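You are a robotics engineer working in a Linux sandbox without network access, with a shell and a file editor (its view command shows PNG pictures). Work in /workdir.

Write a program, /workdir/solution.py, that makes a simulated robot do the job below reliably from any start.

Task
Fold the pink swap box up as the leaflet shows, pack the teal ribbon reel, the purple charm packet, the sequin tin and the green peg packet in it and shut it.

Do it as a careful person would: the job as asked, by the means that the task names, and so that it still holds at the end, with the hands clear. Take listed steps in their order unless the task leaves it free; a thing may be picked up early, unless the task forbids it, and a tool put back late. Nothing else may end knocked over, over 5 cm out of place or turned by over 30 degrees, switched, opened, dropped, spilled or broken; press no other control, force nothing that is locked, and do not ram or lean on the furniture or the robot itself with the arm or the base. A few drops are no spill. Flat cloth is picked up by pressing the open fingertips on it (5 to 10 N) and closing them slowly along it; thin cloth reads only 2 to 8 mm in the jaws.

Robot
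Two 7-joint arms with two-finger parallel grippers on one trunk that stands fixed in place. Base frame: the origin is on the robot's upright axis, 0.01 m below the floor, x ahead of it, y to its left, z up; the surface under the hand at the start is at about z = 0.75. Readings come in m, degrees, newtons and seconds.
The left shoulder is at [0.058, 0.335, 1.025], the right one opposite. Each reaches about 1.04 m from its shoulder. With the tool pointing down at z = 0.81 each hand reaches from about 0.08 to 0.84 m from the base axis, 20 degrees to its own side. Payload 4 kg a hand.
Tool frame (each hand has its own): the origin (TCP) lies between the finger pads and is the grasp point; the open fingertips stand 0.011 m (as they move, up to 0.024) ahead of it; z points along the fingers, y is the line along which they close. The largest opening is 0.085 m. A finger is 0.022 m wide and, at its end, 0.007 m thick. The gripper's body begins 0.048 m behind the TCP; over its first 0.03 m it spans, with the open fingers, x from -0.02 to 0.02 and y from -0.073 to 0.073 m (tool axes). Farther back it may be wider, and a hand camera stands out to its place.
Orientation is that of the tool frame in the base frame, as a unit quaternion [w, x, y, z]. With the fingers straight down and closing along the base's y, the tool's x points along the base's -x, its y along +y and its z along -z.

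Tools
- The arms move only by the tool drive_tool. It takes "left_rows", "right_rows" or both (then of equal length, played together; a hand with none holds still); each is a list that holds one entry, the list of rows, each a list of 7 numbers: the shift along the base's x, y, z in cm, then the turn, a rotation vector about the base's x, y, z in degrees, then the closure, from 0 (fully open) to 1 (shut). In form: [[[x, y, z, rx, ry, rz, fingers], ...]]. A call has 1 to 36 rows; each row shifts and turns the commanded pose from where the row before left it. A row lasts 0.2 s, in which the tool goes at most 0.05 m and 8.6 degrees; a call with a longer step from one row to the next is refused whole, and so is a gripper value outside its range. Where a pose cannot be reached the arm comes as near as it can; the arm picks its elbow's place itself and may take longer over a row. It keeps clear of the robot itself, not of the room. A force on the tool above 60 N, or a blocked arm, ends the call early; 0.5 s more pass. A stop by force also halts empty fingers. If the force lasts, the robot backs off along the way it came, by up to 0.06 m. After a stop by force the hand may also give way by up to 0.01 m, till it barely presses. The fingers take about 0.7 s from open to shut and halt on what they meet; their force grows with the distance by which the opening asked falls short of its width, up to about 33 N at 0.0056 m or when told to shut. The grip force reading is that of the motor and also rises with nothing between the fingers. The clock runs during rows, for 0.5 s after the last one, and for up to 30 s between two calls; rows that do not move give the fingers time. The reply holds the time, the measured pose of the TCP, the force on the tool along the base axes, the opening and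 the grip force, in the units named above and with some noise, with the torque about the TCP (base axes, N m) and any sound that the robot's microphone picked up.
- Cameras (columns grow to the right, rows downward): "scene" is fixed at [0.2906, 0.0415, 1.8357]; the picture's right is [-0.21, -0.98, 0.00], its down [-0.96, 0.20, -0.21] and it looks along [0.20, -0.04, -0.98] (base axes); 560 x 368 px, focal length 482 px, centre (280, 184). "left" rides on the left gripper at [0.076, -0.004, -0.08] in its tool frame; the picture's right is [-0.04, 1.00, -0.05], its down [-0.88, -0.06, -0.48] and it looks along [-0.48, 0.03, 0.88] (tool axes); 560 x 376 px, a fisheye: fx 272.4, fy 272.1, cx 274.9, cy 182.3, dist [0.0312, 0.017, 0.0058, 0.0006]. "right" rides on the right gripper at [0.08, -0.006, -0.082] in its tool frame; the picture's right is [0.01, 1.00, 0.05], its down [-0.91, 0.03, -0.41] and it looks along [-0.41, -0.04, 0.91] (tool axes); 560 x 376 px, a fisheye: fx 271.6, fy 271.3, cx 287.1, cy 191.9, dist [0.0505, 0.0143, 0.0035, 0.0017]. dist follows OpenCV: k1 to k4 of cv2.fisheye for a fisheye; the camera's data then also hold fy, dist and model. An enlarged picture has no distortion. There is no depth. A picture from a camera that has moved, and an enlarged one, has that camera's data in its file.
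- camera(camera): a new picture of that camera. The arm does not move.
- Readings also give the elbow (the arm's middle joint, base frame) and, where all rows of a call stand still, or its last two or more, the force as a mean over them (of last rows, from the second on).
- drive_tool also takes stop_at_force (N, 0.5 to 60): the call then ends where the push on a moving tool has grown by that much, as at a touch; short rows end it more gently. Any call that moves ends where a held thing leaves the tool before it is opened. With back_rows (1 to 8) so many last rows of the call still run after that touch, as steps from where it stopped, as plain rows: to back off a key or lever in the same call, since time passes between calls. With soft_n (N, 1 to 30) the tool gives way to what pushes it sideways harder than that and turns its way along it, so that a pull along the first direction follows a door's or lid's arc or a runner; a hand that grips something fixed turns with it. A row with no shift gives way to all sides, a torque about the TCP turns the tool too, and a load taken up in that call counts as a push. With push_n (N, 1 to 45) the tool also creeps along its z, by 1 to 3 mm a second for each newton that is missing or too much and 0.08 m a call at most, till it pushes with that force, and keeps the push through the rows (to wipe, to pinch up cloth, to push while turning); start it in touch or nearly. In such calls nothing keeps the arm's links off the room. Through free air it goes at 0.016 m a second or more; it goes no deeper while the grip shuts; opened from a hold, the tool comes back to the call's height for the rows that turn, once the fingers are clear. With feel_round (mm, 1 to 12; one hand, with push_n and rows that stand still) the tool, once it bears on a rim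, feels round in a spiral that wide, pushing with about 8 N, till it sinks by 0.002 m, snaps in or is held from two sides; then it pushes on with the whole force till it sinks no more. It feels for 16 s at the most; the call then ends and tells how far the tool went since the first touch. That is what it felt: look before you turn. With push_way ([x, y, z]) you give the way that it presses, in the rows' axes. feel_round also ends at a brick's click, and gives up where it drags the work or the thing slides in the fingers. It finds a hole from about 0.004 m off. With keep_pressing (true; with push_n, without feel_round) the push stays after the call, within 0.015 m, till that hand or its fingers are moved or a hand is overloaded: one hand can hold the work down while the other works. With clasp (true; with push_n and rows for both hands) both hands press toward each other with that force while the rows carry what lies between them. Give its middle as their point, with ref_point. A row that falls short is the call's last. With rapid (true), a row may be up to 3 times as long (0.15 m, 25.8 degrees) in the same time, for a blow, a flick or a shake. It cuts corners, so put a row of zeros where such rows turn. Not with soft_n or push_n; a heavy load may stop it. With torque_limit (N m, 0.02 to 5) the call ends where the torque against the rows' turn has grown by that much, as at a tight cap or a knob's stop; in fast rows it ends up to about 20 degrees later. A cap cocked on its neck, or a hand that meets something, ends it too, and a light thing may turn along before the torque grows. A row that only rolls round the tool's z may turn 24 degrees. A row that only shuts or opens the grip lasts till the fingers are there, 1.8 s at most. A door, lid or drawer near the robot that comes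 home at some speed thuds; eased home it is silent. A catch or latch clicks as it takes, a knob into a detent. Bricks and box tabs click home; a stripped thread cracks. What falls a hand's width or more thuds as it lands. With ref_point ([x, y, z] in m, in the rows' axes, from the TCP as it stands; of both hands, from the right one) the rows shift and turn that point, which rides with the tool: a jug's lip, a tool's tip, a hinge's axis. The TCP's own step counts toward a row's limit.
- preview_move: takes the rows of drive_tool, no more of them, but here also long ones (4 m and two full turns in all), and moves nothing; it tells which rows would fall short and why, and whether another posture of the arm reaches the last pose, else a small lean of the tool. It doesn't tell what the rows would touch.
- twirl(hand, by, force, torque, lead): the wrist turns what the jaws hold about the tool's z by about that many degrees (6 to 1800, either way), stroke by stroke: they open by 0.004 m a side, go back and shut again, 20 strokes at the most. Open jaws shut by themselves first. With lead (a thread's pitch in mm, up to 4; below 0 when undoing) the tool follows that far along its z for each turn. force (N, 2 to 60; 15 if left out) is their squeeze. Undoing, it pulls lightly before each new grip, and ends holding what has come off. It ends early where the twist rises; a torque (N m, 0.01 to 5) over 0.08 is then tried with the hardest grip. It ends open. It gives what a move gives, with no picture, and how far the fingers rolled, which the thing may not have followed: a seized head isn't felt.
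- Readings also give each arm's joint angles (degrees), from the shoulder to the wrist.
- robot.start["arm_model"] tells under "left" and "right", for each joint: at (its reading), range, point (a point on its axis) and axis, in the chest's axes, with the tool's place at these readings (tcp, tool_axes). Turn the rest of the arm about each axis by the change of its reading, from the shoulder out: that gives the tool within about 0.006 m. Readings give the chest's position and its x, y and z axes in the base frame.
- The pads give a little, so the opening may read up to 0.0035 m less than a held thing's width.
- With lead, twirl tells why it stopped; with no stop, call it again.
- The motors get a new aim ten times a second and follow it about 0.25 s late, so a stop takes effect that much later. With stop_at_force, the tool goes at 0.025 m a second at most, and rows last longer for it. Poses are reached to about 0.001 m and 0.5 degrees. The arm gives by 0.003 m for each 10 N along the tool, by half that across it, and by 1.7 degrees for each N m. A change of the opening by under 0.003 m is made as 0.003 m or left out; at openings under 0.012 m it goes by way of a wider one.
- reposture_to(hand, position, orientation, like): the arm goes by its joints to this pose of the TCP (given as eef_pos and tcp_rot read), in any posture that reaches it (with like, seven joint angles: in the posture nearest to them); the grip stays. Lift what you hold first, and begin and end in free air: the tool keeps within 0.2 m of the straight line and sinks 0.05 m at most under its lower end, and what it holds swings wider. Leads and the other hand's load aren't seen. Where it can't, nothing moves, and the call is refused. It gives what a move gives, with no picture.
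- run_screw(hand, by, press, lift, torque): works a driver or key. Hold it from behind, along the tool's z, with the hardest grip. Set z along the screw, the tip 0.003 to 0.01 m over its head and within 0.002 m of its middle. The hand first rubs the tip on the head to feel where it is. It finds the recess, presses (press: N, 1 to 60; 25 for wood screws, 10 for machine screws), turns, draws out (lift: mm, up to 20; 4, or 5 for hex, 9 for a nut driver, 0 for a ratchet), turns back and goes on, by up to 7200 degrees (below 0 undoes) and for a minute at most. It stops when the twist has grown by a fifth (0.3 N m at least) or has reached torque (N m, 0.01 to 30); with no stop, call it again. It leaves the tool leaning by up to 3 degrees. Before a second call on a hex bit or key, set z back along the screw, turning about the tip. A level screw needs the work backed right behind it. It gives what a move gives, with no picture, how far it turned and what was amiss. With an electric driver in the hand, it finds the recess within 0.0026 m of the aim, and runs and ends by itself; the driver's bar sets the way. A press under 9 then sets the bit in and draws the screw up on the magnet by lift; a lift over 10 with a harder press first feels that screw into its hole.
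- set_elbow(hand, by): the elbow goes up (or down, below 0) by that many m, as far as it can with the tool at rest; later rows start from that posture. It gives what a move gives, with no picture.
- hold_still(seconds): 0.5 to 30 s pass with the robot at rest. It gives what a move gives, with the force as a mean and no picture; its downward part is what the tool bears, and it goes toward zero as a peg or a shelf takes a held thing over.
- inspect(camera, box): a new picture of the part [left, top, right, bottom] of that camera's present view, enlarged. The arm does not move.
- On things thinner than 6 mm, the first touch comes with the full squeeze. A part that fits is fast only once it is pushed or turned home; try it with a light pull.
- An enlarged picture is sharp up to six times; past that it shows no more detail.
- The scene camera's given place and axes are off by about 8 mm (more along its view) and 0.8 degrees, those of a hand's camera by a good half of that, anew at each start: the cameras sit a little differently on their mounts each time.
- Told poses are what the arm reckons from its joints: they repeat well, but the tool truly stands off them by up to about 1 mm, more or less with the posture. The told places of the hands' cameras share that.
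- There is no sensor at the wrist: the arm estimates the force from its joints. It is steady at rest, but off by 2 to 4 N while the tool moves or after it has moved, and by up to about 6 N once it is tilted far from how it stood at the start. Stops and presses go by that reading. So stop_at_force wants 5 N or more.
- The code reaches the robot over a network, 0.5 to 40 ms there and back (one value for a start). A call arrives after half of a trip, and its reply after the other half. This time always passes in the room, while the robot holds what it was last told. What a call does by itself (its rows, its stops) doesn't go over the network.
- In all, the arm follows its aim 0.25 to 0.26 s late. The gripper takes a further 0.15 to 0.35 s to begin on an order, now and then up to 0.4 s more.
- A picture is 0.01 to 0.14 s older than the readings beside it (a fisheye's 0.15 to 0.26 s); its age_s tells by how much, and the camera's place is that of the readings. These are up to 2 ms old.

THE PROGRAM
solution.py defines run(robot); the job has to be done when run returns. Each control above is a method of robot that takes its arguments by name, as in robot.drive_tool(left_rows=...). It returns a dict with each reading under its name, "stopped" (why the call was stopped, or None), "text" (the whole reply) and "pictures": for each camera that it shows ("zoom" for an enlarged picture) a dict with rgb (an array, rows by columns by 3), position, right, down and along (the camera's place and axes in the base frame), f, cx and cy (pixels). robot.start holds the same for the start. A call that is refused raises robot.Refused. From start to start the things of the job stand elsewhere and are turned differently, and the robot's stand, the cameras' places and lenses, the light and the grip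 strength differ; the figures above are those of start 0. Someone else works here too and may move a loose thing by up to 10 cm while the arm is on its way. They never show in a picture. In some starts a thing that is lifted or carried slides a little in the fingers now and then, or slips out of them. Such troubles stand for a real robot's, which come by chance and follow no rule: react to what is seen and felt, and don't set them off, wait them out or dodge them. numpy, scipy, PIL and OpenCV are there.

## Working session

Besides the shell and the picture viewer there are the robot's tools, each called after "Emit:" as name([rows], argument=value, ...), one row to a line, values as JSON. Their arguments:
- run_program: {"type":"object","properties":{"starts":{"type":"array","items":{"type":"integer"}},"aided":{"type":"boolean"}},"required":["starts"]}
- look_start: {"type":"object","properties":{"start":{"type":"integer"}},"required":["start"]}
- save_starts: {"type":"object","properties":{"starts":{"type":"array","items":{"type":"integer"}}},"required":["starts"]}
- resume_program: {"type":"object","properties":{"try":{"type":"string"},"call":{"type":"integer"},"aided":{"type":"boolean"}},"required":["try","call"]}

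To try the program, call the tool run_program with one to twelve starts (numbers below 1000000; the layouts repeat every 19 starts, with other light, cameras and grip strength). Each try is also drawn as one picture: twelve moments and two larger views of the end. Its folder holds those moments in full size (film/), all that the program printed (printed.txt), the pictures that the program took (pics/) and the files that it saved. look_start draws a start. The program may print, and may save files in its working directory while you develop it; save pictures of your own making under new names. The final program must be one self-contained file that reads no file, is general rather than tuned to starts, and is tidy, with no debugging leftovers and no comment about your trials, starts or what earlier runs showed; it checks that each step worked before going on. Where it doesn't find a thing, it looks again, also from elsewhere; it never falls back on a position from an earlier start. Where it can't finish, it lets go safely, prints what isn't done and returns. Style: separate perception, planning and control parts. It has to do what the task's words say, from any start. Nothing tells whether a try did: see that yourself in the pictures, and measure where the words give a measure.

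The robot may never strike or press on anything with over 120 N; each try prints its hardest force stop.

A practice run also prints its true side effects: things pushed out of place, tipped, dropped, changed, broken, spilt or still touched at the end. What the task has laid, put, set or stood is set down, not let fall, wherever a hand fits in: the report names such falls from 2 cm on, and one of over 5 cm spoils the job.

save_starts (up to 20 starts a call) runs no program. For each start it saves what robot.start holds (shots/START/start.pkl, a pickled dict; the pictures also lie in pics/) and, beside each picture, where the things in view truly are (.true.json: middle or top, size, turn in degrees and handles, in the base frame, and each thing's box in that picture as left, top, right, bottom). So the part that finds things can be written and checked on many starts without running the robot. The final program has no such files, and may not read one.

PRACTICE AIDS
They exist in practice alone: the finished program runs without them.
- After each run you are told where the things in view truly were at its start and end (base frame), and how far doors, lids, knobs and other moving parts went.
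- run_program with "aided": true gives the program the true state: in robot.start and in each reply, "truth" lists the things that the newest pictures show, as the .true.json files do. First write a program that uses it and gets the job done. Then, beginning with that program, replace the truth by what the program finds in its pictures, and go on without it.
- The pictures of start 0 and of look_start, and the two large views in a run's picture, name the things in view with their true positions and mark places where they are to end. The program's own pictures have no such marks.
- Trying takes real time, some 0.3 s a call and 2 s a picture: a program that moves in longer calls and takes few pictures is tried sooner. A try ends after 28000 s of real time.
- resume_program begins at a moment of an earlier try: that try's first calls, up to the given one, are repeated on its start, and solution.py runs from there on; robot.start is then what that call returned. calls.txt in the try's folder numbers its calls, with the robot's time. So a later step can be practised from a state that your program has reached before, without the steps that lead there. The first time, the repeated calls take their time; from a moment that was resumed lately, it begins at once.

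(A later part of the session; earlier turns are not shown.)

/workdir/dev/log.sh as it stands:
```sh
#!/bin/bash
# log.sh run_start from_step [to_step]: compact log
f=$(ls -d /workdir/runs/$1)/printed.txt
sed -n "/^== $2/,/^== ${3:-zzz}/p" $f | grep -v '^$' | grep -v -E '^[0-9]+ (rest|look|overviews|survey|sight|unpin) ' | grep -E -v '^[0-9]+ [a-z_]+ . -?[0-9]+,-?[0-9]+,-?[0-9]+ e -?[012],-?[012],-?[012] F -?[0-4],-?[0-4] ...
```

```bash
cd /workdir && rm -rf dev/src_073; cp -r src dev/src_073; for s in 66 71; do sed -n '/^== pack/,/^== stand_lid/p' runs/073_start$s/printed.txt | grep -E 'ITEM|LOOK|STOP' | sed 's/\[0.0[0-9]*, 0.0[0-9]*, 0.0[0-9]*\], //; s/ ribbon reel\| charm packet\| peg packet//' | cut -c1-110; echo; done
```

```text
294 LOOK fit 0.91 [2 1 0 y0] moved 3 
302 LOOK fit 0.91 [1 0 0 y0] moved 1 
306 LOOK fit 0.90 [1 0 0 y0] moved 1 
311 ITEM teal [510. 474.] q0.99 49x49 yaw 0 ([0.51, 0.476, 0.747], 175.0, 0)
324 ITEM teal [524.   4.] q1.00 49x49 yaw 0 ([0.524, 0.006, 0.75], 158.0, 0)
328 LOOK fit 0.90 [1 0 0 y0] moved 1 
333 ITEM sequin tin [416. 404.] q0.99 49x49 yaw 0 ([0.414, 0.404, 0.747], 8.0, 0)
346 ITEM sequin tin [443.   3.] q1.00 49x49 yaw 0 ([0.443, 0.005, 0.75], 177.0, 0)
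350 LOOK fit 0.91 [1 1 0 y0] moved 1 
355 ITEM purple [ 483. -442.] q0.80 58x40 yaw 0 ([0.483, -0.44, 0.747], 179.0, 0)
368 ITEM purple [518.  72.] q0.67 60x42 yaw 0 ([0.519, 0.073, 0.75], 0.0, 0)
372 LOOK fit 0.90 [1 1 0 y0] moved 1 
377 ITEM green [ 755. -323.] q0.54 61x34 yaw 104 ([0.754, -0.32, 0.746], 104.0, 0)
385 carry r -480,3,9 e 0,1,2 F 2,-1,0 g59.7/19 STOP [1 1 0 y0] 
390 ITEM green [ 485. -442.] q0.84 59x32 yaw 45 ([0.484, -0.44, 0.746], 45.0, 0)
394 LOOK fit 0.89 [0 1 0 y0] moved 1 
399 ITEM green [ 486. -441.] q0.96 59x34 yaw 45 ([0.484, -0.44, 0.746], 45.0, 0)
411 ITEM green None ([0.533, -0.462, 0.755], 51.0, 90)
413 ITEM green None ([0.533, -0.462, 0.755], 51.0, 90)
418 ITEM green [ 535. -476.] q0.23 70x31 yaw 51 ([0.533, -0.462, 0.755], 51.0, 90)
425 ITEM green None ([0.533, -0.462, 0.755], 51.0, 90)
427 ITEM green None ([0.533, -0.462, 0.755], 51.0, 90)
432 ITEM green [ 534. -475.] q0.25 70x31 yaw 50 ([0.533, -0.462, 0.755], 51.0, 90)
448 ITEM green None ([0.539, -0.467, 0.755], 51.0, 90)
450 ITEM green None ([0.539, -0.467, 0.755], 51.0, 90)
455 ITEM green [ 541. -471.] q0.21 63x24 yaw 51 ([0.539, -0.467, 0.755], 51.0, 90)
469 carry r 31,34,11 e -1,0,1 F 0,-1,-1 g17.3/21 STOP [0 1 0 y0] 
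474 ITEM green None ([0.452, 0.073, 0.758], 0.0, 90)
476 ITEM green None ([0.452, 0.073, 0.758], 0.0, 90)
481 ITEM green [454.  85.] q0.35 65x27 yaw 0 ([0.452, 0.073, 0.758], 0.0, 90)
489 LOOK fit 0.90 [1 0 0 y0] moved 1 
494 ITEM green None ([0.452, 0.073, 0.758], 0.0, 90)
496 ITEM green None ([0.452, 0.073, 0.758], 0.0, 90)
501 ITEM green [452.  84.] q0.36 67x30 yaw 0 ([0.452, 0.073, 0.758], 0.0, 90)
508 pick l 45,32,13 e 1,0,5 F 1,0,2 g45.1/0 STOP [4 0 0 y0] 
513 ITEM green None ([0.452, 0.076, 0.758], 0.0, 90)
515 ITEM green None ([0.452, 0.076, 0.758], 0.0, 90)
520 ITEM green [452.  87.] q0.41 62x27 yaw 0 ([0.452, 0.076, 0.758], 0.0, 90)
527 pick l 47,31,12 e -1,-1,4 F 1,0,1 g36.7/0 STOP [4 0 0 y0] 
532 ITEM green None ([0.452, 0.079, 0.758], 0.0, 90)
534 ITEM green None ([0.452, 0.079, 0.758], 0.0, 90)
539 ITEM green [454.  90.] q0.35 65x27 yaw 0 ([0.452, 0.079, 0.758], 0.0, 90)
546 pick l 47,30,37 e -2,0,29 F 1,1,-1 g36.7/0 STOP [4 0 0 y0] 
551 ITEM green None ([0.452, 0.079, 0.758], 0.0, 90)
553 ITEM green None ([0.452, 0.079, 0.758], 0.0, 90)
558 ITEM green [452.  90.] q0.42 62x27 yaw 0 ([0.452, 0.079, 0.758], 0.0, 90)
577 ITEM green None ([0.45, 0.072, 0.758], 0.0, 90)
579 ITEM green None ([0.45, 0.072, 0.758], 0.0, 90)
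584 ITEM green [449.  84.] q0.50 65x30 yaw 0 ([0.45, 0.072, 0.758], 0.0, 90)
592 LOOK fit 0.88 [1 0 0 y0] moved 4 

285 LOOK fit 0.92 [1 3 0 y0] moved 6 
293 LOOK fit 0.95 [1 2 0 y-1] moved 3 
297 LOOK fit 0.91 [2 -1 0 y-1] moved 4 
302 ITEM teal [549. 358.] q0.82 49x49 yaw 0 ([0.549, 0.36, 0.752], 105.0, 0)
315 ITEM teal [488.   5.] q1.00 49x49 yaw 0 ([0.491, 0.007, 0.755], 102.0, 0)
319 LOOK fit 0.92 [2 -1 0 y-1] moved 1 
324 ITEM sequin tin [638. 347.] q0.81 49x49 yaw 0 ([0.637, 0.348, 0.752], 94.0, 0)
331 carry l -34,41,13 e 0,1,3 F 0,1,3 g47.7/35 STOP [2 -1 0 y-1] 
336 ITEM sequin tin [408.   2.] q1.00 49x49 yaw 0 ([0.409, 0.005, 0.755], 97.0, 0)
340 LOOK fit 0.92 [1 -2 0 y-1] moved 1 
345 ITEM purple [ 819. -236.] q0.81 52x35 yaw 45 ([0.814, -0.235, 0.751], 46.0, 0)
353 carry r -609,-69,8 e 0,-1,2 F 1,-1,2 g34.4/19 STOP [1 -2 0 y-1] 
358 ITEM purple [ 525. -570.] q0.74 51x36 yaw 0 ([0.521, -0.567, 0.751], 0.0, 0)
362 LOOK fit 0.91 [2 -2 0 y-1] moved 1 
367 ITEM purple [ 525. -572.] q0.72 51x34 yaw 0 ([0.521, -0.567, 0.751], 0.0, 0)
380 ITEM purple [481.  71.] q0.63 50x36 yaw 0 ([0.479, 0.073, 0.754], 0.0, 0)
384 LOOK fit 0.91 [2 -2 0 y-1] moved 0 
389 ITEM green [ 499. -450.] q0.88 57x33 yaw 0 ([0.495, -0.448, 0.752], 0.0, 0)
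396 carry r -279,-12,66 e -311,-46,0 F 0,-1,0 g26.5/0 STOP [2 -2 0 y-1] 
401 ITEM green None ([0.471, -0.298, 0.752], 179.0, 0)
403 ITEM green [ 472. -302.] q0.32 58x26 yaw 0 ([0.471, -0.298, 0.752], 179.0, 0)
407 LOOK fit 0.91 [2 -2 0 y-1] moved 0 
412 ITEM green [ 474. -297.] q0.32 58x26 yaw 0 ([0.471, -0.298, 0.752], 179.0, 0)
424 ITEM green [ 453. -348.] q0.86 61x33 yaw 178 ([0.449, -0.351, 0.752], 179.0, 0)
427 ITEM green [ 454. -354.] q0.90 57x33 yaw 0 ([0.449, -0.351, 0.752], 179.0, 0)
435 carry r 32,33,14 e 0,-1,4 F 1,0,2 g33.2/22 STOP [2 -2 0 y-1] 
440 ITEM green [414.  69.] q0.97 58x34 yaw 0 ([0.411, 0.071, 0.755], 0.0, 0)
444 LOOK fit 0.92 [1 -2 0 y-1] moved 0 
```

```bash
cd /workdir && ls && wc -l src/*.py && dev/log.sh 073_start66 pack | head -150
```

```text
dev
pics
runs
shots
solution.py
src
start0
v
  206 src/10_model.py
  278 src/20_box_vision.py
  123 src/30_table_vision.py
  186 src/40_plan.py
  108 src/50_control.py
  292 src/60_skills.py
  396 src/70_job.py
 1589 total
== pack 292 t 652.4
294 LOOK fit 0.91 [2 1 0 y0] moved 3 
298 slide_to_ r 1,82,25 e 1,0,0 F 2,0,-2 g2.7/34  [2 1 0 y0] 
299 slide_to_ r 1,60,25 e 0,1,0 F 1,-1,0 g2.7/33  [-4 -21 0 y-4] 
302 LOOK fit 0.91 [1 0 0 y0] moved 1 
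306 LOOK fit 0.90 [1 0 0 y0] moved 1 
311 ITEM teal ribbon reel [510. 474.] q0.99 49x49 yaw 0 ([0.51, 0.476, 0.747], [0.046, 0.046, 0.019], 175.0, 0)
316 squeeze l 434,-27,7 e 0,1,-1 F 0,1,-1 g45.6/17  [1 0 0 y0] 
317 carry l 433,-27,66 e -1,1,0 F 1,-1,-1 g45.6/17  [1 0 0 y0] 
318 carry l -35,-39,66 e -1,1,0 F 1,0,1 g45.6/17  [1 0 0 y0] 
319 carry l -35,-39,11 e -1,1,1 F 1,2,5 g45.6/16  [1 0 0 y0] 
324 ITEM teal ribbon reel [524.   4.] q1.00 49x49 yaw 0 ([0.524, 0.006, 0.75], [0.046, 0.046, 0.019], 158.0, 0)
328 LOOK fit 0.90 [1 0 0 y0] moved 1 
333 ITEM sequin tin [416. 404.] q0.99 49x49 yaw 0 ([0.414, 0.404, 0.747], [0.047, 0.047, 0.018], 8.0, 0)
337 squeeze l 364,67,8 e -1,0,0 F 0,0,0 g47.3/2  [1 0 0 y0] 
338 squeeze l 364,67,8 e -1,0,0 F 0,0,0 g47.3/19  [1 0 0 y0] 
339 carry l 364,67,66 e -1,-1,0 F 1,1,-1 g47.3/19  [1 0 0 y0] 
340 carry l -36,40,66 e -2,0,0 F 1,1,0 g47.3/18  [1 0 0 y0] 
341 carry l -35,40,11 e -1,0,2 F 1,1,4 g47.3/19  [1 0 0 y0] 
346 ITEM sequin tin [443.   3.] q1.00 49x49 yaw 0 ([0.443, 0.005, 0.75], [0.047, 0.047, 0.018], 177.0, 0)
350 LOOK fit 0.91 [1 1 0 y0] moved 1 
355 ITEM purple charm packet [ 483. -442.] q0.80 58x40 yaw 0 ([0.483, -0.44, 0.747], [0.059, 0.039, 0.018], 179.0, 0)
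359 squeeze r -482,3,9 e 0,-1,1 F 0,0,-1 g39.2/7  [1 1 0 y0] 
360 squeeze r -482,3,9 e 0,-1,1 F 0,0,-1 g39.2/20  [1 1 0 y0] 
361 carry r -482,4,66 e 0,0,0 F 1,0,0 g39.2/20  [1 1 0 y0] 
362 carry r 33,-34,66 e 1,0,0 F 2,-1,0 g39.2/20  [1 1 0 y0] 
363 carry r 33,-34,12 e 1,0,2 F 0,-1,2 g39.2/20  [1 1 0 y0] 
368 ITEM purple charm packet [518.  72.] q0.67 60x42 yaw 0 ([0.519, 0.073, 0.75], [0.059, 0.039, 0.018], 0.0, 0)
372 LOOK fit 0.90 [1 1 0 y0] moved 1 
377 ITEM green peg packet [ 755. -323.] q0.54 61x34 yaw 104 ([0.754, -0.32, 0.746], [0.06, 0.034, 0.017], 104.0, 0)
381 squeeze r -364,-269,9 e 0,1,1 F 0,-1,-1 g60.5/6  [1 1 0 y0] 
382 squeeze r -363,-269,9 e 0,0,1 F 0,-1,1 g59.7/19  [1 1 0 y0] 
383 carry r -364,-269,66 e 0,1,0 F 2,0,-3 g59.7/19  [1 1 0 y0] 
384 carry r -479,3,66 e 1,1,0 F -1,0,-3 g59.7/19  [1 1 0 y0] 
385 carry r -480,3,9 e 0,1,2 F 2,-1,0 g59.7/19 STOP [1 1 0 y0] 
390 ITEM green peg packet [ 485. -442.] q0.84 59x32 yaw 45 ([0.484, -0.44, 0.746], [0.06, 0.034, 0.017], 45.0, 0)
394 LOOK fit 0.89 [0 1 0 y0] moved 1 
399 ITEM green peg packet [ 486. -441.] q0.96 59x34 yaw 45 ([0.484, -0.44, 0.746], [0.06, 0.034, 0.017], 45.0, 0)
402 pick r -482,1,9 e 0,1,1 F 1,0,2 g56.4/1  [0 1 0 y0] 
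411 ITEM green peg packet None ([0.533, -0.462, 0.755], [0.06, 0.034, 0.017], 51.0, 90)
413 ITEM green peg packet None ([0.533, -0.462, 0.755], [0.06, 0.034, 0.017], 51.0, 90)
418 ITEM green peg packet [ 535. -476.] q0.23 70x31 yaw 51 ([0.533, -0.462, 0.755], [0.06, 0.034, 0.017], 51.0, 90)
425 ITEM green peg packet None ([0.533, -0.462, 0.755], [0.06, 0.034, 0.017], 51.0, 90)
427 ITEM green peg packet None ([0.533, -0.462, 0.755], [0.06, 0.034, 0.017], 51.0, 90)
432 ITEM green peg packet [ 534. -475.] q0.25 70x31 yaw 50 ([0.533, -0.462, 0.755], [0.06, 0.034, 0.017], 51.0, 90)
448 ITEM green peg packet None ([0.539, -0.467, 0.755], [0.06, 0.034, 0.017], 51.0, 90)
450 ITEM green peg packet None ([0.539, -0.467, 0.755], [0.06, 0.034, 0.017], 51.0, 90)
455 ITEM green peg packet [ 541. -471.] q0.21 63x24 yaw 51 ([0.539, -0.467, 0.755], [0.06, 0.034, 0.017], 51.0, 90)
465 squeeze r -513,-54,8 e 0,0,0 F 2,0,0 g17.3/9  [0 1 0 y0] 
466 squeeze r -513,-54,8 e 0,0,0 F 2,0,0 g17.3/22  [0 1 0 y0] 
467 carry r -513,-54,67 e 0,0,1 F 1,-2,0 g17.3/21  [0 1 0 y0] 
468 carry r 32,34,66 e 0,0,0 F 0,0,-1 g17.3/21  [0 1 0 y0] 
469 carry r 31,34,11 e -1,0,1 F 0,-1,-1 g17.3/21 STOP [0 1 0 y0] 
474 ITEM green peg packet None ([0.452, 0.073, 0.758], [0.06, 0.034, 0.017], 0.0, 90)
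476 ITEM green peg packet None ([0.452, 0.073, 0.758], [0.06, 0.034, 0.017], 0.0, 90)
481 ITEM green peg packet [454.  85.] q0.35 65x27 yaw 0 ([0.452, 0.073, 0.758], [0.06, 0.034, 0.017], 0.0, 90)
489 LOOK fit 0.90 [1 0 0 y0] moved 1 
494 ITEM green peg packet None ([0.452, 0.073, 0.758], [0.06, 0.034, 0.017], 0.0, 90)
496 ITEM green peg packet None ([0.452, 0.073, 0.758], [0.06, 0.034, 0.017], 0.0, 90)
501 ITEM green peg packet [452.  84.] q0.36 67x30 yaw 0 ([0.452, 0.073, 0.758], [0.06, 0.034, 0.017], 0.0, 90)
508 pick l 45,32,13 e 1,0,5 F 1,0,2 g45.1/0 STOP [4 0 0 y0] 
513 ITEM green peg packet None ([0.452, 0.076, 0.758], [0.06, 0.034, 0.017], 0.0, 90)
515 ITEM green peg packet None ([0.452, 0.076, 0.758], [0.06, 0.034, 0.017], 0.0, 90)
520 ITEM green peg packet [452.  87.] q0.41 62x27 yaw 0 ([0.452, 0.076, 0.758], [0.06, 0.034, 0.017], 0.0, 90)
527 pick l 47,31,12 e -1,-1,4 F 1,0,1 g36.7/0 STOP [4 0 0 y0] 
532 ITEM green peg packet None ([0.452, 0.079, 0.758], [0.06, 0.034, 0.017], 0.0, 90)
534 ITEM green peg packet None ([0.452, 0.079, 0.758], [0.06, 0.034, 0.017], 0.0, 90)
539 ITEM green peg packet [454.  90.] q0.35 65x27 yaw 0 ([0.452, 0.079, 0.758], [0.06, 0.034, 0.017], 0.0, 90)
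546 pick l 47,30,37 e -2,0,29 F 1,1,-1 g36.7/0 STOP [4 0 0 y0] 
551 ITEM green peg packet None ([0.452, 0.079, 0.758], [0.06, 0.034, 0.017], 0.0, 90)
553 ITEM green peg packet None ([0.452, 0.079, 0.758], [0.06, 0.034, 0.017], 0.0, 90)
558 ITEM green peg packet [452.  90.] q0.42 62x27 yaw 0 ([0.452, 0.079, 0.758], [0.06, 0.034, 0.017], 0.0, 90)
565 pick l 49,32,13 e 0,0,5 F 1,2,10 g37.3/1  [5 0 0 y0] 
566 squeeze l 49,32,10 e -1,0,2 F 0,2,7 g24.3/0  [5 0 0 y0] inner=87 top=92
567 squeeze l 50,32,10 e 0,0,2 F -1,1,5 g21.3/0  [5 0 0 y0] 
568 squeeze l 50,32,10 e 0,0,2 F 0,2,6 g17.5/0  [5 0 0 y0] 
569 squeeze l 50,32,10 e 1,0,2 F 1,2,6 g17.3/12  [5 0 0 y0] 
570 carry l 50,32,67 e 0,1,1 F 1,0,0 g17.3/12  [5 0 0 y0] 
571 carry l 32,34,66 e 0,0,0 F 2,0,1 g17.3/13  [5 0 0 y0] 
572 carry l 32,34,10 e 0,0,1 F -1,1,2 g17.3/12  [5 0 0 y0] 
577 ITEM green peg packet None ([0.45, 0.072, 0.758], [0.06, 0.034, 0.017], 0.0, 90)
579 ITEM green peg packet None ([0.45, 0.072, 0.758], [0.06, 0.034, 0.017], 0.0, 90)
584 ITEM green peg packet [449.  84.] q0.50 65x30 yaw 0 ([0.45, 0.072, 0.758], [0.06, 0.034, 0.017], 0.0, 90)
592 LOOK fit 0.88 [1 0 0 y0] moved 4 
== stand_lid_up 594 t 1145.6
598 pin l -40,-2,8 e -10,-2,20 F -10,6,35  [1 0 0 y0] 
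599 ease_pin l -40,-2,7 e -4,-5,19 F -5,3,34  [1 0 0 y0] 
601 LOOK fit 0.90 [3 0 0 y0] moved 2 
603 LOOK fit 0.93 [1 1 0 y0] moved 2 back 5/4 lid -1/-1 flap 56/58
607 swing_lid r -302,0,13 e 4,0,0 F 7,-1,0 g2.7/34  [1 1 0 y-1] lid=-2 flap=55
608 trace r -303,1,14 e 10,1,0 F 17,-2,1 g3.2/34  [0 1 0 y-1] 
609 trace r -71,0,225 e 0,0,-1 F -3,1,-16 g2.7/34  [0 1 2 y-1 t1] lid=4 back=89 flap=19 NBE=90 FBE=90
610 swing_lid   [1 1 2 y-1 t1] 
611 trace r -222,0,173 e 5,0,1 F 9,-1,-13 g2.7/34  [0 1 0 y-1] lid=1 back=49 flap=42 NBE=87 FBE=88
612 let_flap_ r -222,1,173 e 5,1,1 F 2,1,-3 g30.0/0  [0 1 0 y-1] back=45
613 let_flap_ r -224,0,217 e 0,0,0 F 0,0,-1 g30.0/0  [0 1 0 y-1] back=40
619 LOOK fit 0.85 [0 1 0 y0] moved 4 back 38/40 lid 3/-0
== shut_lid 619 t 1202.6
624 roll_lid_ r -145,1,12 e 0,1,0 F 0,0,1  [0 1 0 y0] back=52
625 roll_lid_ r -89,1,33 e -2,1,0 F -2,0,1  [2 1 0 y0] back=90 NBE=90 FBE=90
626 trace r -105,1,37 e -1,1,1 F -3,0,2  [1 1 0 y0] lid=56
628 trace r -107,1,42 e 1,1,0 F -1,1,0  [5 0 0 y0] lid=75
630 LOOK fit 0.82 [2 0 0 y0] moved 2 lid 74/74 flap 49/43
632 tuck_flap l 77,0,63 e 1,0,0 F 3,2,1  [3 0 0 y0] lid=77 back=88 flap=100
633 tuck_flap l 81,1,61 e -1,1,0 F -1,2,1 r -107,1,46 e 1,1,1 F -1,0,2  [4 1 0 y0] lid=82 flap=94
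636 shut_lid l 65,1,55 e -1,1,5 F -1,2,12  [4 1 0 y0] top=94 lid=93 flap=85
645 LOOK fit 0.94 [4 0 0 y0] moved 0 lid 88/94 flap 61/84
END inner=87 NFE=90 top=94 front=90 lid=94 back=88 NW=95 FW=94 FFE=90 NS=90 flap=84 NBE=89 FS=91 FBE=90
```

```bash
cd /workdir && cat src/70_job.py
```

```text
# ======================================================================================
# The job
# ======================================================================================

class Job(Worker):
    """The steps, in the leaflet's order."""

    def survey(self):
        for views in self.overviews():
            self.box, self.mounts, fit = calibrate(views, find_blank(views, ROUGH_TABLE_Z), 10)
            if fit < 0.25:
                continue
            middle, close_views = self.frame.point((-70, 0, 0)), []
            for hand, sign in OUTWARD.items():
                for height, camera in ((220, 0), (160, -95 * sign)):
                    place = np.minimum(middle, (520, np.inf, np.inf)) + (-40, 70 * sign, height)
                    self.travel(hand, BASE.pose(place, 10, 180, camera))
                    close_views.append(self.view(hand))
                if hand == HANDS[-1]:
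                    error = self.feel_surface(hand, middle) - CARD - middle[2]
                self.rest(hand)
            felt = Box(self.frame.moved(dz=error))
            self.box, self.mounts, fit = calibrate(views + close_views, felt, 0.01)
            if fit > 0.35:
                break
        else:
            raise Failure('the flat box was not found')
        self.standards = {view.camera: card_colour(view, self.box) for view in views}
        self.table = Table(views, self.box)
        self.work = work_frame(self.table, self.frame, 540)
        self.search(list(KINDS), [views])

    def make_room(self):
        zone = work_zone(self.frame, self.work)
        for _ in range(10):
            item = min(self.items.values(), key=lambda item: zone_distance(zone, item.place))
            if zone_distance(zone, item.place) > 45:
                return
            grasp = self.pick(item.name)
            if not grasp:
                raise Failure(f'the {item.name} could not be moved aside')
            self.put_down(item.name, grasp.hand, self.parking_poses(item.name, grasp))
            self.rest(grasp.hand)
        raise Failure('items stay in the way')

    def raise_side(self, sign, end):
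        edge = EDGE_NAME[sign]
        self.pin(-end, -15 * end, aside=15 * (self.frame.origin[0] > 590))
        self.lift_edge(end, side_hinge(sign, 0))
        self.fold_up(end, side_hinge(sign, 25 * end), {NEAR: 159, FAR: 164}[sign], 83, {
            edge + ' side': (10, 100), edge + ' front ear': (-40, 0), edge + ' back ear': (-40, 0)})

    def raise_near_side(self):
        self.raise_side(NEAR, BACK)
        self.unpin(FRONT)
        self.rest(self.hand_at(FRONT))

    def slide_to_work_place(self):
        """Draws the box into place by its near side."""
        arms, hand = self.arms, self.hand_at(BACK)
        for _ in range(3):
            self.look(BACK, -60)
            if (np.linalg.norm(self.work.origin - self.frame.origin) < 18
                    and abs(wrap(self.work.yaw - self.frame.yaw)) < 5):
                return self.rest(hand)
            place = self.frame.local(self.box.point('near side', (0, 105)))
            frames = slide_frames(self.frame, self.work)
            way = [frame.pose(place, camera=0) for frame in frames]
            self.travel(hand, Pose(way[0].tip + 35 * UP, way[0].attitude, 40))
            if arms.shift(hand, -35 * UP, 5, stop_at_force=12):
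                arms.set_gap(hand, 0)
                if self.pinches_card(hand):
                    arms.follow(hand, way, 15, 1)
                    reached = np.argmin([np.linalg.norm(pose.tip - arms.aim[hand].tip) for pose in way])
                    self.box = Box(frames[reached], self.box.angles)
                arms.set_gap(hand, 40)
        raise Failure('the blank could not be drawn into place')

    def raise_far_side(self):
        self.raise_side(FAR, FRONT)

    def fold_ears(self):
        for sign in (NEAR, FAR):
            self.fold_ear(FRONT, sign)
        self.unpin(BACK)
        self.rest()
        self.pin(FRONT, 20)
        for sign in (NEAR, FAR):
            self.fold_ear(BACK, sign)
        self.unpin(FRONT)
        self.rest()

    def square_sides(self):
        """Nudges the sides upright.  If they lean out, the ears stand higher than the front wall."""
        hand = self.hand_at(FRONT)
        for sign in (NEAR, FAR):
            self.travel(hand, self.frame.pose((45, 120 * sign, 36)), 105)
            self.trace(hand, Frame.pose, [[(45, v * sign, 36)] for v in (89, 105)], 6)

    def raise_front_wall(self):
        hand = self.hand_at(FRONT)
        self.pin(BACK, -25, 30)
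        self.square_sides()
        for _ in range(3):
            self.lift_edge(FRONT, FRONT_END, 52)
            up = [(np.interp(angle, (3, 50), (86, 72)), angle) for angle in range(5, 96, 5)]
            self.travel(hand, scoop_pose(self.frame, 118, 6))
            self.trace(hand, scoop_pose, [(107, 1.8), (86.5, 2.2)], 5)
            self.trace(hand, scoop_pose, up, 8, still=5)
            self.trace(hand, scoop_pose, [(72, 80), (72, 65), (72, 50), (110, 35)], 12)
            if self.look(FRONT, 170, {'front': (0, 90), 'inner': (0, 70)})['front'] > 25:
                return
        raise Failure('the front wall did not come up')

    def square_front_wall(self, height=70):
        """Pushes the creased front wall upright from outside and rolls over onto its top."""
        hand = self.hand_at(FRONT)
        self.travel(hand, tuck_pose(self.frame, 175, 14, 30), height)
        self.trace(hand, tuck_pose, [
            (140, 14, 30), (128, 21, 35), (115, 27, 40), (107, 30, 40), (107, 38, 40)], 5)
        self.trace(hand, corner_pose, [(40, -1), (40, 2), (30, 7), (20, 11), (10, 14), (0, 16)], 3)

    def fold_wall_top(self):
        """Pushes the front wall upright and presses its top flat on the ears."""
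        hand = self.hand_at(FRONT)
        self.travel(hand, tuck_pose(self.frame, 200, 48, 15))
        self.trace(hand, tuck_pose, [(152, 44, 15), (127, 58, 15)], 5)
        for attempt in range(7):
            self.trace(hand, tuck_pose, [
                (107, 63, 15), (93, 62, 10), (90, 57), (87, 53), (92, 55), (92, 35 - attempt)], 5)
            if attempt and self.tip(hand)[2] > WALL + 7:         # it lies on an ear's corner
                self.trace(hand, tuck_pose, [(92, 70), (175, 70)], 20)
                self.square_sides()
                self.square_front_wall(105)
            elif attempt:            # a top that is creased already lets the wall lean back
                self.square_front_wall()
            if self.tip(hand)[2] < WALL + 4.2 + 0.3 * attempt:
                return
            self.trace(hand, tuck_pose, [(92, 60)], 5)
        raise Failure('the wall top does not lie flat')

    def stroke_inner_wall_down(self):
        """Strokes from the wall top down the inner wall.  False if the finger stays on top."""
        hand = self.hand_at(FRONT)
        self.trace(hand, tuck_pose, [(82, 40)], 4)
        self.arms.wait(8)
        for u in (68, 62):
            self.trace(hand, tuck_pose, [(u + 8, 46), (u + 3, 42), (u, 33, -2)], 4)
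            if self.tip(hand)[2] < WALL - 4:
                return self.trace(hand, tuck_pose, [(u - 3, 22, -4), (u - 9, 13, -6)], 4)
            self.trace(hand, tuck_pose, [(u + 4, 53)], 4)
        return False

    def push_tabs_home(self):
        """Pushes the inner wall's lower edge till the tabs click.  Returns the edge's u, or None."""
        arms, hand, foot = self.arms, self.hand_at(FRONT), 66
        for reach in (97, 101, 105, 109):
            way = [(foot - 14, 8, -6), (foot - 14, 6, -6), (foot, 6, -6), (reach, 10, -6)]
            if not self.trace(hand, tuck_pose, way, 4, still=2) or self.tip(hand)[0] > reach - FINGER - 3:
                return None
            if self.tip(hand)[2] < 13:           # higher up, a push only wedges the wall on the floor
                for z in (-2, 14, -2):
                    if arms.clicks < 2 and not self.trace(hand, tuck_pose, [(reach, z, -6)], 4, still=1):
                        return None
            foot = self.tip(hand)[0] + FINGER
            if arms.clicks >= 2:
                break
        return foot

    def lock_inner_wall(self):
        arms, hand, holder = self.arms, self.hand_at(FRONT), self.hand_at(BACK)
        locked = dict.fromkeys([*SIDES_UP, *branch('front'), 'near front ear', 'far front ear'], 90)
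        arms.clicks = 0
        for clicks in (2, 2, 1, 1):
            arms.shift(holder, np.clip((arms.force(holder)[2] - 32) / 1.6, -7, 0) * UP, 4)
            foot = self.stroke_inner_wall_down() and self.push_tabs_home()
            if foot:
                self.trace(hand, tuck_pose, [(foot - 12, 7, -6), (foot - 14, 62), (foot + 12, 62)], 8)
                self.trace(hand, tuck_pose, [(foot + 12, 41)], 4, still=2)
            else:
                self.trace(hand, tuck_pose, [(60, self.tip(hand)[2] + 5)], 8)
            arms.shift(hand, 30 * UP, 8)
            self.unpin(BACK)
            self.box = self.box.folded(locked)
            if self.look(FRONT, 150, {**SIDES_UP, 'front': (10, 100)})['front'] < 74:
                arms.clicks = 0
            if arms.clicks >= clicks:
                self.box = self.box.folded(locked)
                return self.rest()
            self.pin(BACK, -25, 30)
            self.square_front_wall()
        raise Failure('the inner wall is not locked')

    def pinches_card(self, hand):
        return self.arms.measured(hand).gap > 1.5

    def swing_lid(self, bend, depth, seconds, back_to):
        """Pinches the flap, swings back wall and lid upright under a light pull, and lowers them.

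        Returns whether they got upright.
        """
        arms, hand = self.arms, self.hand_at(BACK)
        arms.set_gap(hand, 0)
        if not self.pinches_card(hand):
            return False
        self.trace(hand, flap_pose, [(0, bend, depth, 7)], 4, still=2)
        pull = 4 + self.frame.local(flap_pose(self.frame, 0, bend, depth).tip)[0] - self.tip(hand)[0]
        way = [(swing, np.interp(swing, (30, 90), (bend, 20)), depth) for swing in range(0, 94, 3)]
        self.trace(hand, flap_pose, [(*row, pull) for row in way], 12)
        if not self.pinches_card(hand):
            return False
        arms.wait(seconds)
        self.trace(hand, flap_pose, [(*row, pull - 2) for row in way[::-1] if row[0] >= back_to], 12)
        return True

    def let_flap_go(self):
        arms, hand = self.arms, self.hand_at(BACK)
        arms.set_gap(hand, 30)
        arms.shift(hand, -45 * arms.aim[hand].attitude[:, 2], 15)
        self.travel(hand, self.frame.pose((-340, 0, 100), -52), 240)
        self.unpin(FRONT)

    def lay_lid_down(self):
        self.pin(FRONT, LID_PIN, 33, check=False)
        self.box = self.box.folded({'back': 0, 'lid': 0})

    def raise_back_wall(self):
        hand = self.hand_at(BACK)
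        self.pin(FRONT, LID_PIN, 33)
        for _ in range(3):
            self.lift_edge(BACK, BACK_END)
            self.unpin(FRONT)
            self.pin(FRONT, -30, 30)
            self.travel(hand, jaw_pose(self.frame, -352, 14, -42, 36, BACK))
            self.trace(hand, jaw_pose, [(u, 5, -42, 36, BACK) for u in (-344, -324)], 5)
            if self.swing_lid(48, 20, 1, 0):
                return
            self.let_flap_go()
            self.lay_lid_down()
            self.look(BACK, -350, {'flap': (0, 60)})
        raise Failure('the back wall did not come up')

    def fold_flap(self):
        arms, hand = self.arms, self.hand_at(BACK)
        self.unpin(FRONT)
        self.lay_lid_down()
        self.box = self.box.folded({'floor': 3, 'back': 4, 'lid': -1})   # the crease tips the box up
        arms.set_gap(hand, 30)
        arms.shift(hand, -40 * arms.aim[hand].attitude[:, 2], 12)
        self.look(BACK, -350, {'flap': (10, 100)})
        for sweep in (115, 120, 125):
            self.travel(hand, BACK_END.pose(self.frame, 8, 20))
            self.trace(hand, BACK_END.pose, [(-10, a) for a in np.linspace(25, sweep, 10)], 8, still=5)
            self.trace(hand, BACK_END.pose, [(-10, 95), (-10, 75), (-5, 50), (8, 30)], 12)
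            if self.look(BACK, -350, {'flap': (10, 100)})['flap'] > 42:
                return
        raise Failure('the flap does not stay up')

    def fold_wings(self):
        for sign, edge in EDGE_NAME.items():
            self.lift_edge(BACK, wing_hinge(sign, LID_PIN - 4))
            self.fold_up(BACK, wing_hinge(sign, -235), {NEAR: 157, FAR: 160}[sign], 88,
                         {edge + ' wing': (10, 100)})
        self.unpin(FRONT)
        self.box = self.box.folded({'floor': 0})
        self.rest()

    def packing_poses(self, name, grasp):
        """The item's place in the box; should that be blocked, the same after a new look."""
        if grasp.lean == GRIP_LEAN and (KINDS[name].round or grasp.width == self.items[name].width):
            idle, (u, v) = FRONT if grasp.hand == self.hand_at(BACK) else BACK, SLOTS[name]
            for _ in range(2):
                yield self.frame.pose((u, v - grasp.aside, CARD + GRIP_HEIGHT), GRIP_LEAN, 90)
                self.arms.shift(grasp.hand, 30 * UP, 12)
                self.look(idle, 220 * idle)
                self.rest(self.hand_at(idle))
        yield from self.parking_poses(name, grasp)

    def look_into_box(self):
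        self.look(FRONT, 60)
        self.rest(self.hand_at(FRONT))

    def pack_item(self, name):
        """Lays the item in its slot.  One that cannot be got there has to be in the box at least."""
        def place():
            return self.frame.local(self.items[name].place)[:2]

        for tolerance in np.linspace(5.5, 10, 8):
            grasp = self.pick(name)
            if grasp:
                self.put_down(name, grasp.hand, self.packing_poses(name, grasp))
                self.sight(grasp._replace(bearing=0), self.items[name])
                self.rest(grasp.hand)
            self.look_into_box()
            if not grasp or np.all(abs(place() - SLOTS[name]) < (2 * tolerance, tolerance)):
                break
        if np.any(abs(place()) > HALF_WIDTH):
            raise Failure(f'the {name} is not in the box')

    def pack(self):
        self.work = work_frame(self.table, self.frame, 600)
        self.slide_to_work_place()
        self.look_into_box()
        for name in SLOTS:
            self.pack_item(name)

    def stand_lid_up(self):
        hand = self.hand_at(BACK)
        for _ in range(3):
            self.pin(FRONT, -30, 30)
            bend = self.look(BACK, -300, {'back': (0, 20), 'lid': (-10, 20), 'flap': (30, 110)})['flap']
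            self.travel(hand, flap_pose(self.frame, 0, bend, 70, gap=40), 90)
            self.arms.follow(hand, [flap_pose(self.frame, 0, bend, 14, gap=40)], 10)
            self.swing_lid(bend, 14, 10, 48)
            self.let_flap_go()
            self.box = self.box.folded({'back': 35, 'lid': 5})
            angles = self.look(FRONT, 60, {'back': (0, 70), 'lid': (-5, 50)})
            if angles['back'] + angles['lid'] > 22:
                return
            self.lay_lid_down()
            self.unpin(FRONT)
        raise Failure('the lid does not stand')

    def roll_lid_over(self):
        """One hand pushes the back wall upright and rolls the lid over; the other backs the box."""
        front, back = self.hand_at(FRONT), self.hand_at(BACK)
        self.travel(back, self.frame.pose((-340, 0, 100), -52))
        self.travel(front, self.frame.pose((104, 0, 36), 45))
        self.stroke(front, [(92, 34)], 45, 5)
        self.stroke(back, [(-330, 20), (-145, 12)], -52, 15)
        self.stroke(back, [(-128, 15), (-118, 24), (-106, 31), (-95, 33), (-87, 33)], -52, 6)
        self.trace(back, palm_pose, [[-30], [-15], [0], [10], [20]], 6)
        self.stroke(front, [(135, 36)], 45, 15)
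        self.trace(back, palm_pose, [[30], [38]], 6)
        self.box = self.box.folded(
            {'back': 90, 'lid': 74, 'flap': 42, 'near back ear': 90, 'far back ear': 90})

    def tuck_flap(self):
        """Pushes the flap's end in behind the front wall while the lid comes down."""
        arms, front, back = self.arms, self.hand_at(FRONT), self.hand_at(BACK)
        self.stroke(front, [(170, 80)], 60, 15, still=2)
        seen, _ = track_box(self.view(front), self.box, {'lid': (70, 78), 'flap': (10, 70)})
        z = np.clip(seen.frame.local(seen.point('flap', (FLAP_U - FLAP, 0)))[2] - 3, 70, 90)
        self.stroke(front, [(135, z), (115, z)], 70, 15)
        self.stroke(front, [(100, z), (88, z - 4), (76, 63)], 70, 5)
        arms.move([{back: palm_pose(self.frame, lean), front: self.frame.pose((u, 0, 61), 70)}
                   for lean, u in ((42, 77), (45, 82))], 6)
        self.stroke(front, [(110, 64), (140, 64)], 70, 10)

    def shut_lid(self):
        front, back = self.hand_at(FRONT), self.hand_at(BACK)
        for force in (28, 38, 50):
            self.roll_lid_over()
            self.tuck_flap()
            self.stroke(front, [(120, 105), (66, 105)], 60, 15)
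            self.stroke(front, [(66, 50)], 60, 5, still=3, stop_at_force=force)
            self.arms.shift(back, self.frame.axes @ (-30, 0, 30))
            self.stroke(back, [(-260, 110)], 0, 35)
            self.stroke(front, [(66, 75), (160, 110)], 60, 10)
            self.rest()
            self.box = self.box.folded({'lid': 90, 'flap': 90})
            angles = self.look(FRONT, 170, {'lid': (0, 94), 'flap': (0, 100)})
            if angles['lid'] > 85 and angles['flap'] > 40:
                return self.rest(front)
        raise Failure('the lid does not stay shut')


STEPS = (
    ('find the things', Job.survey),
    ('make room', Job.make_room),
    ('fold the near side up', Job.raise_near_side),
    ('draw the blank into reach', Job.slide_to_work_place),
    ('fold the far side up', Job.raise_far_side),
    ('fold the ears in', Job.fold_ears),
    ('fold the front wall up', Job.raise_front_wall),
    ('fold the wall top over', Job.fold_wall_top),
    ('lock the inner wall', Job.lock_inner_wall),
    ('fold the back wall up', Job.raise_back_wall),
    ('fold the flap in', Job.fold_flap),
    ('fold the wings in', Job.fold_wings),
    ('pack the box', Job.pack),
    ('stand the lid up', Job.stand_lid_up),
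    ('shut the lid', Job.shut_lid),
)


def run(robot):
    job = Job(robot)
    for index, (_, step) in enumerate(STEPS):
        try:
            step(job)
        except (Failure, robot.Refused) as reason:
            print(f'Stopped: {reason}. Not done: ' + '; '.join(name for name, _ in STEPS[index:]))
            job.let_go()
            return
```

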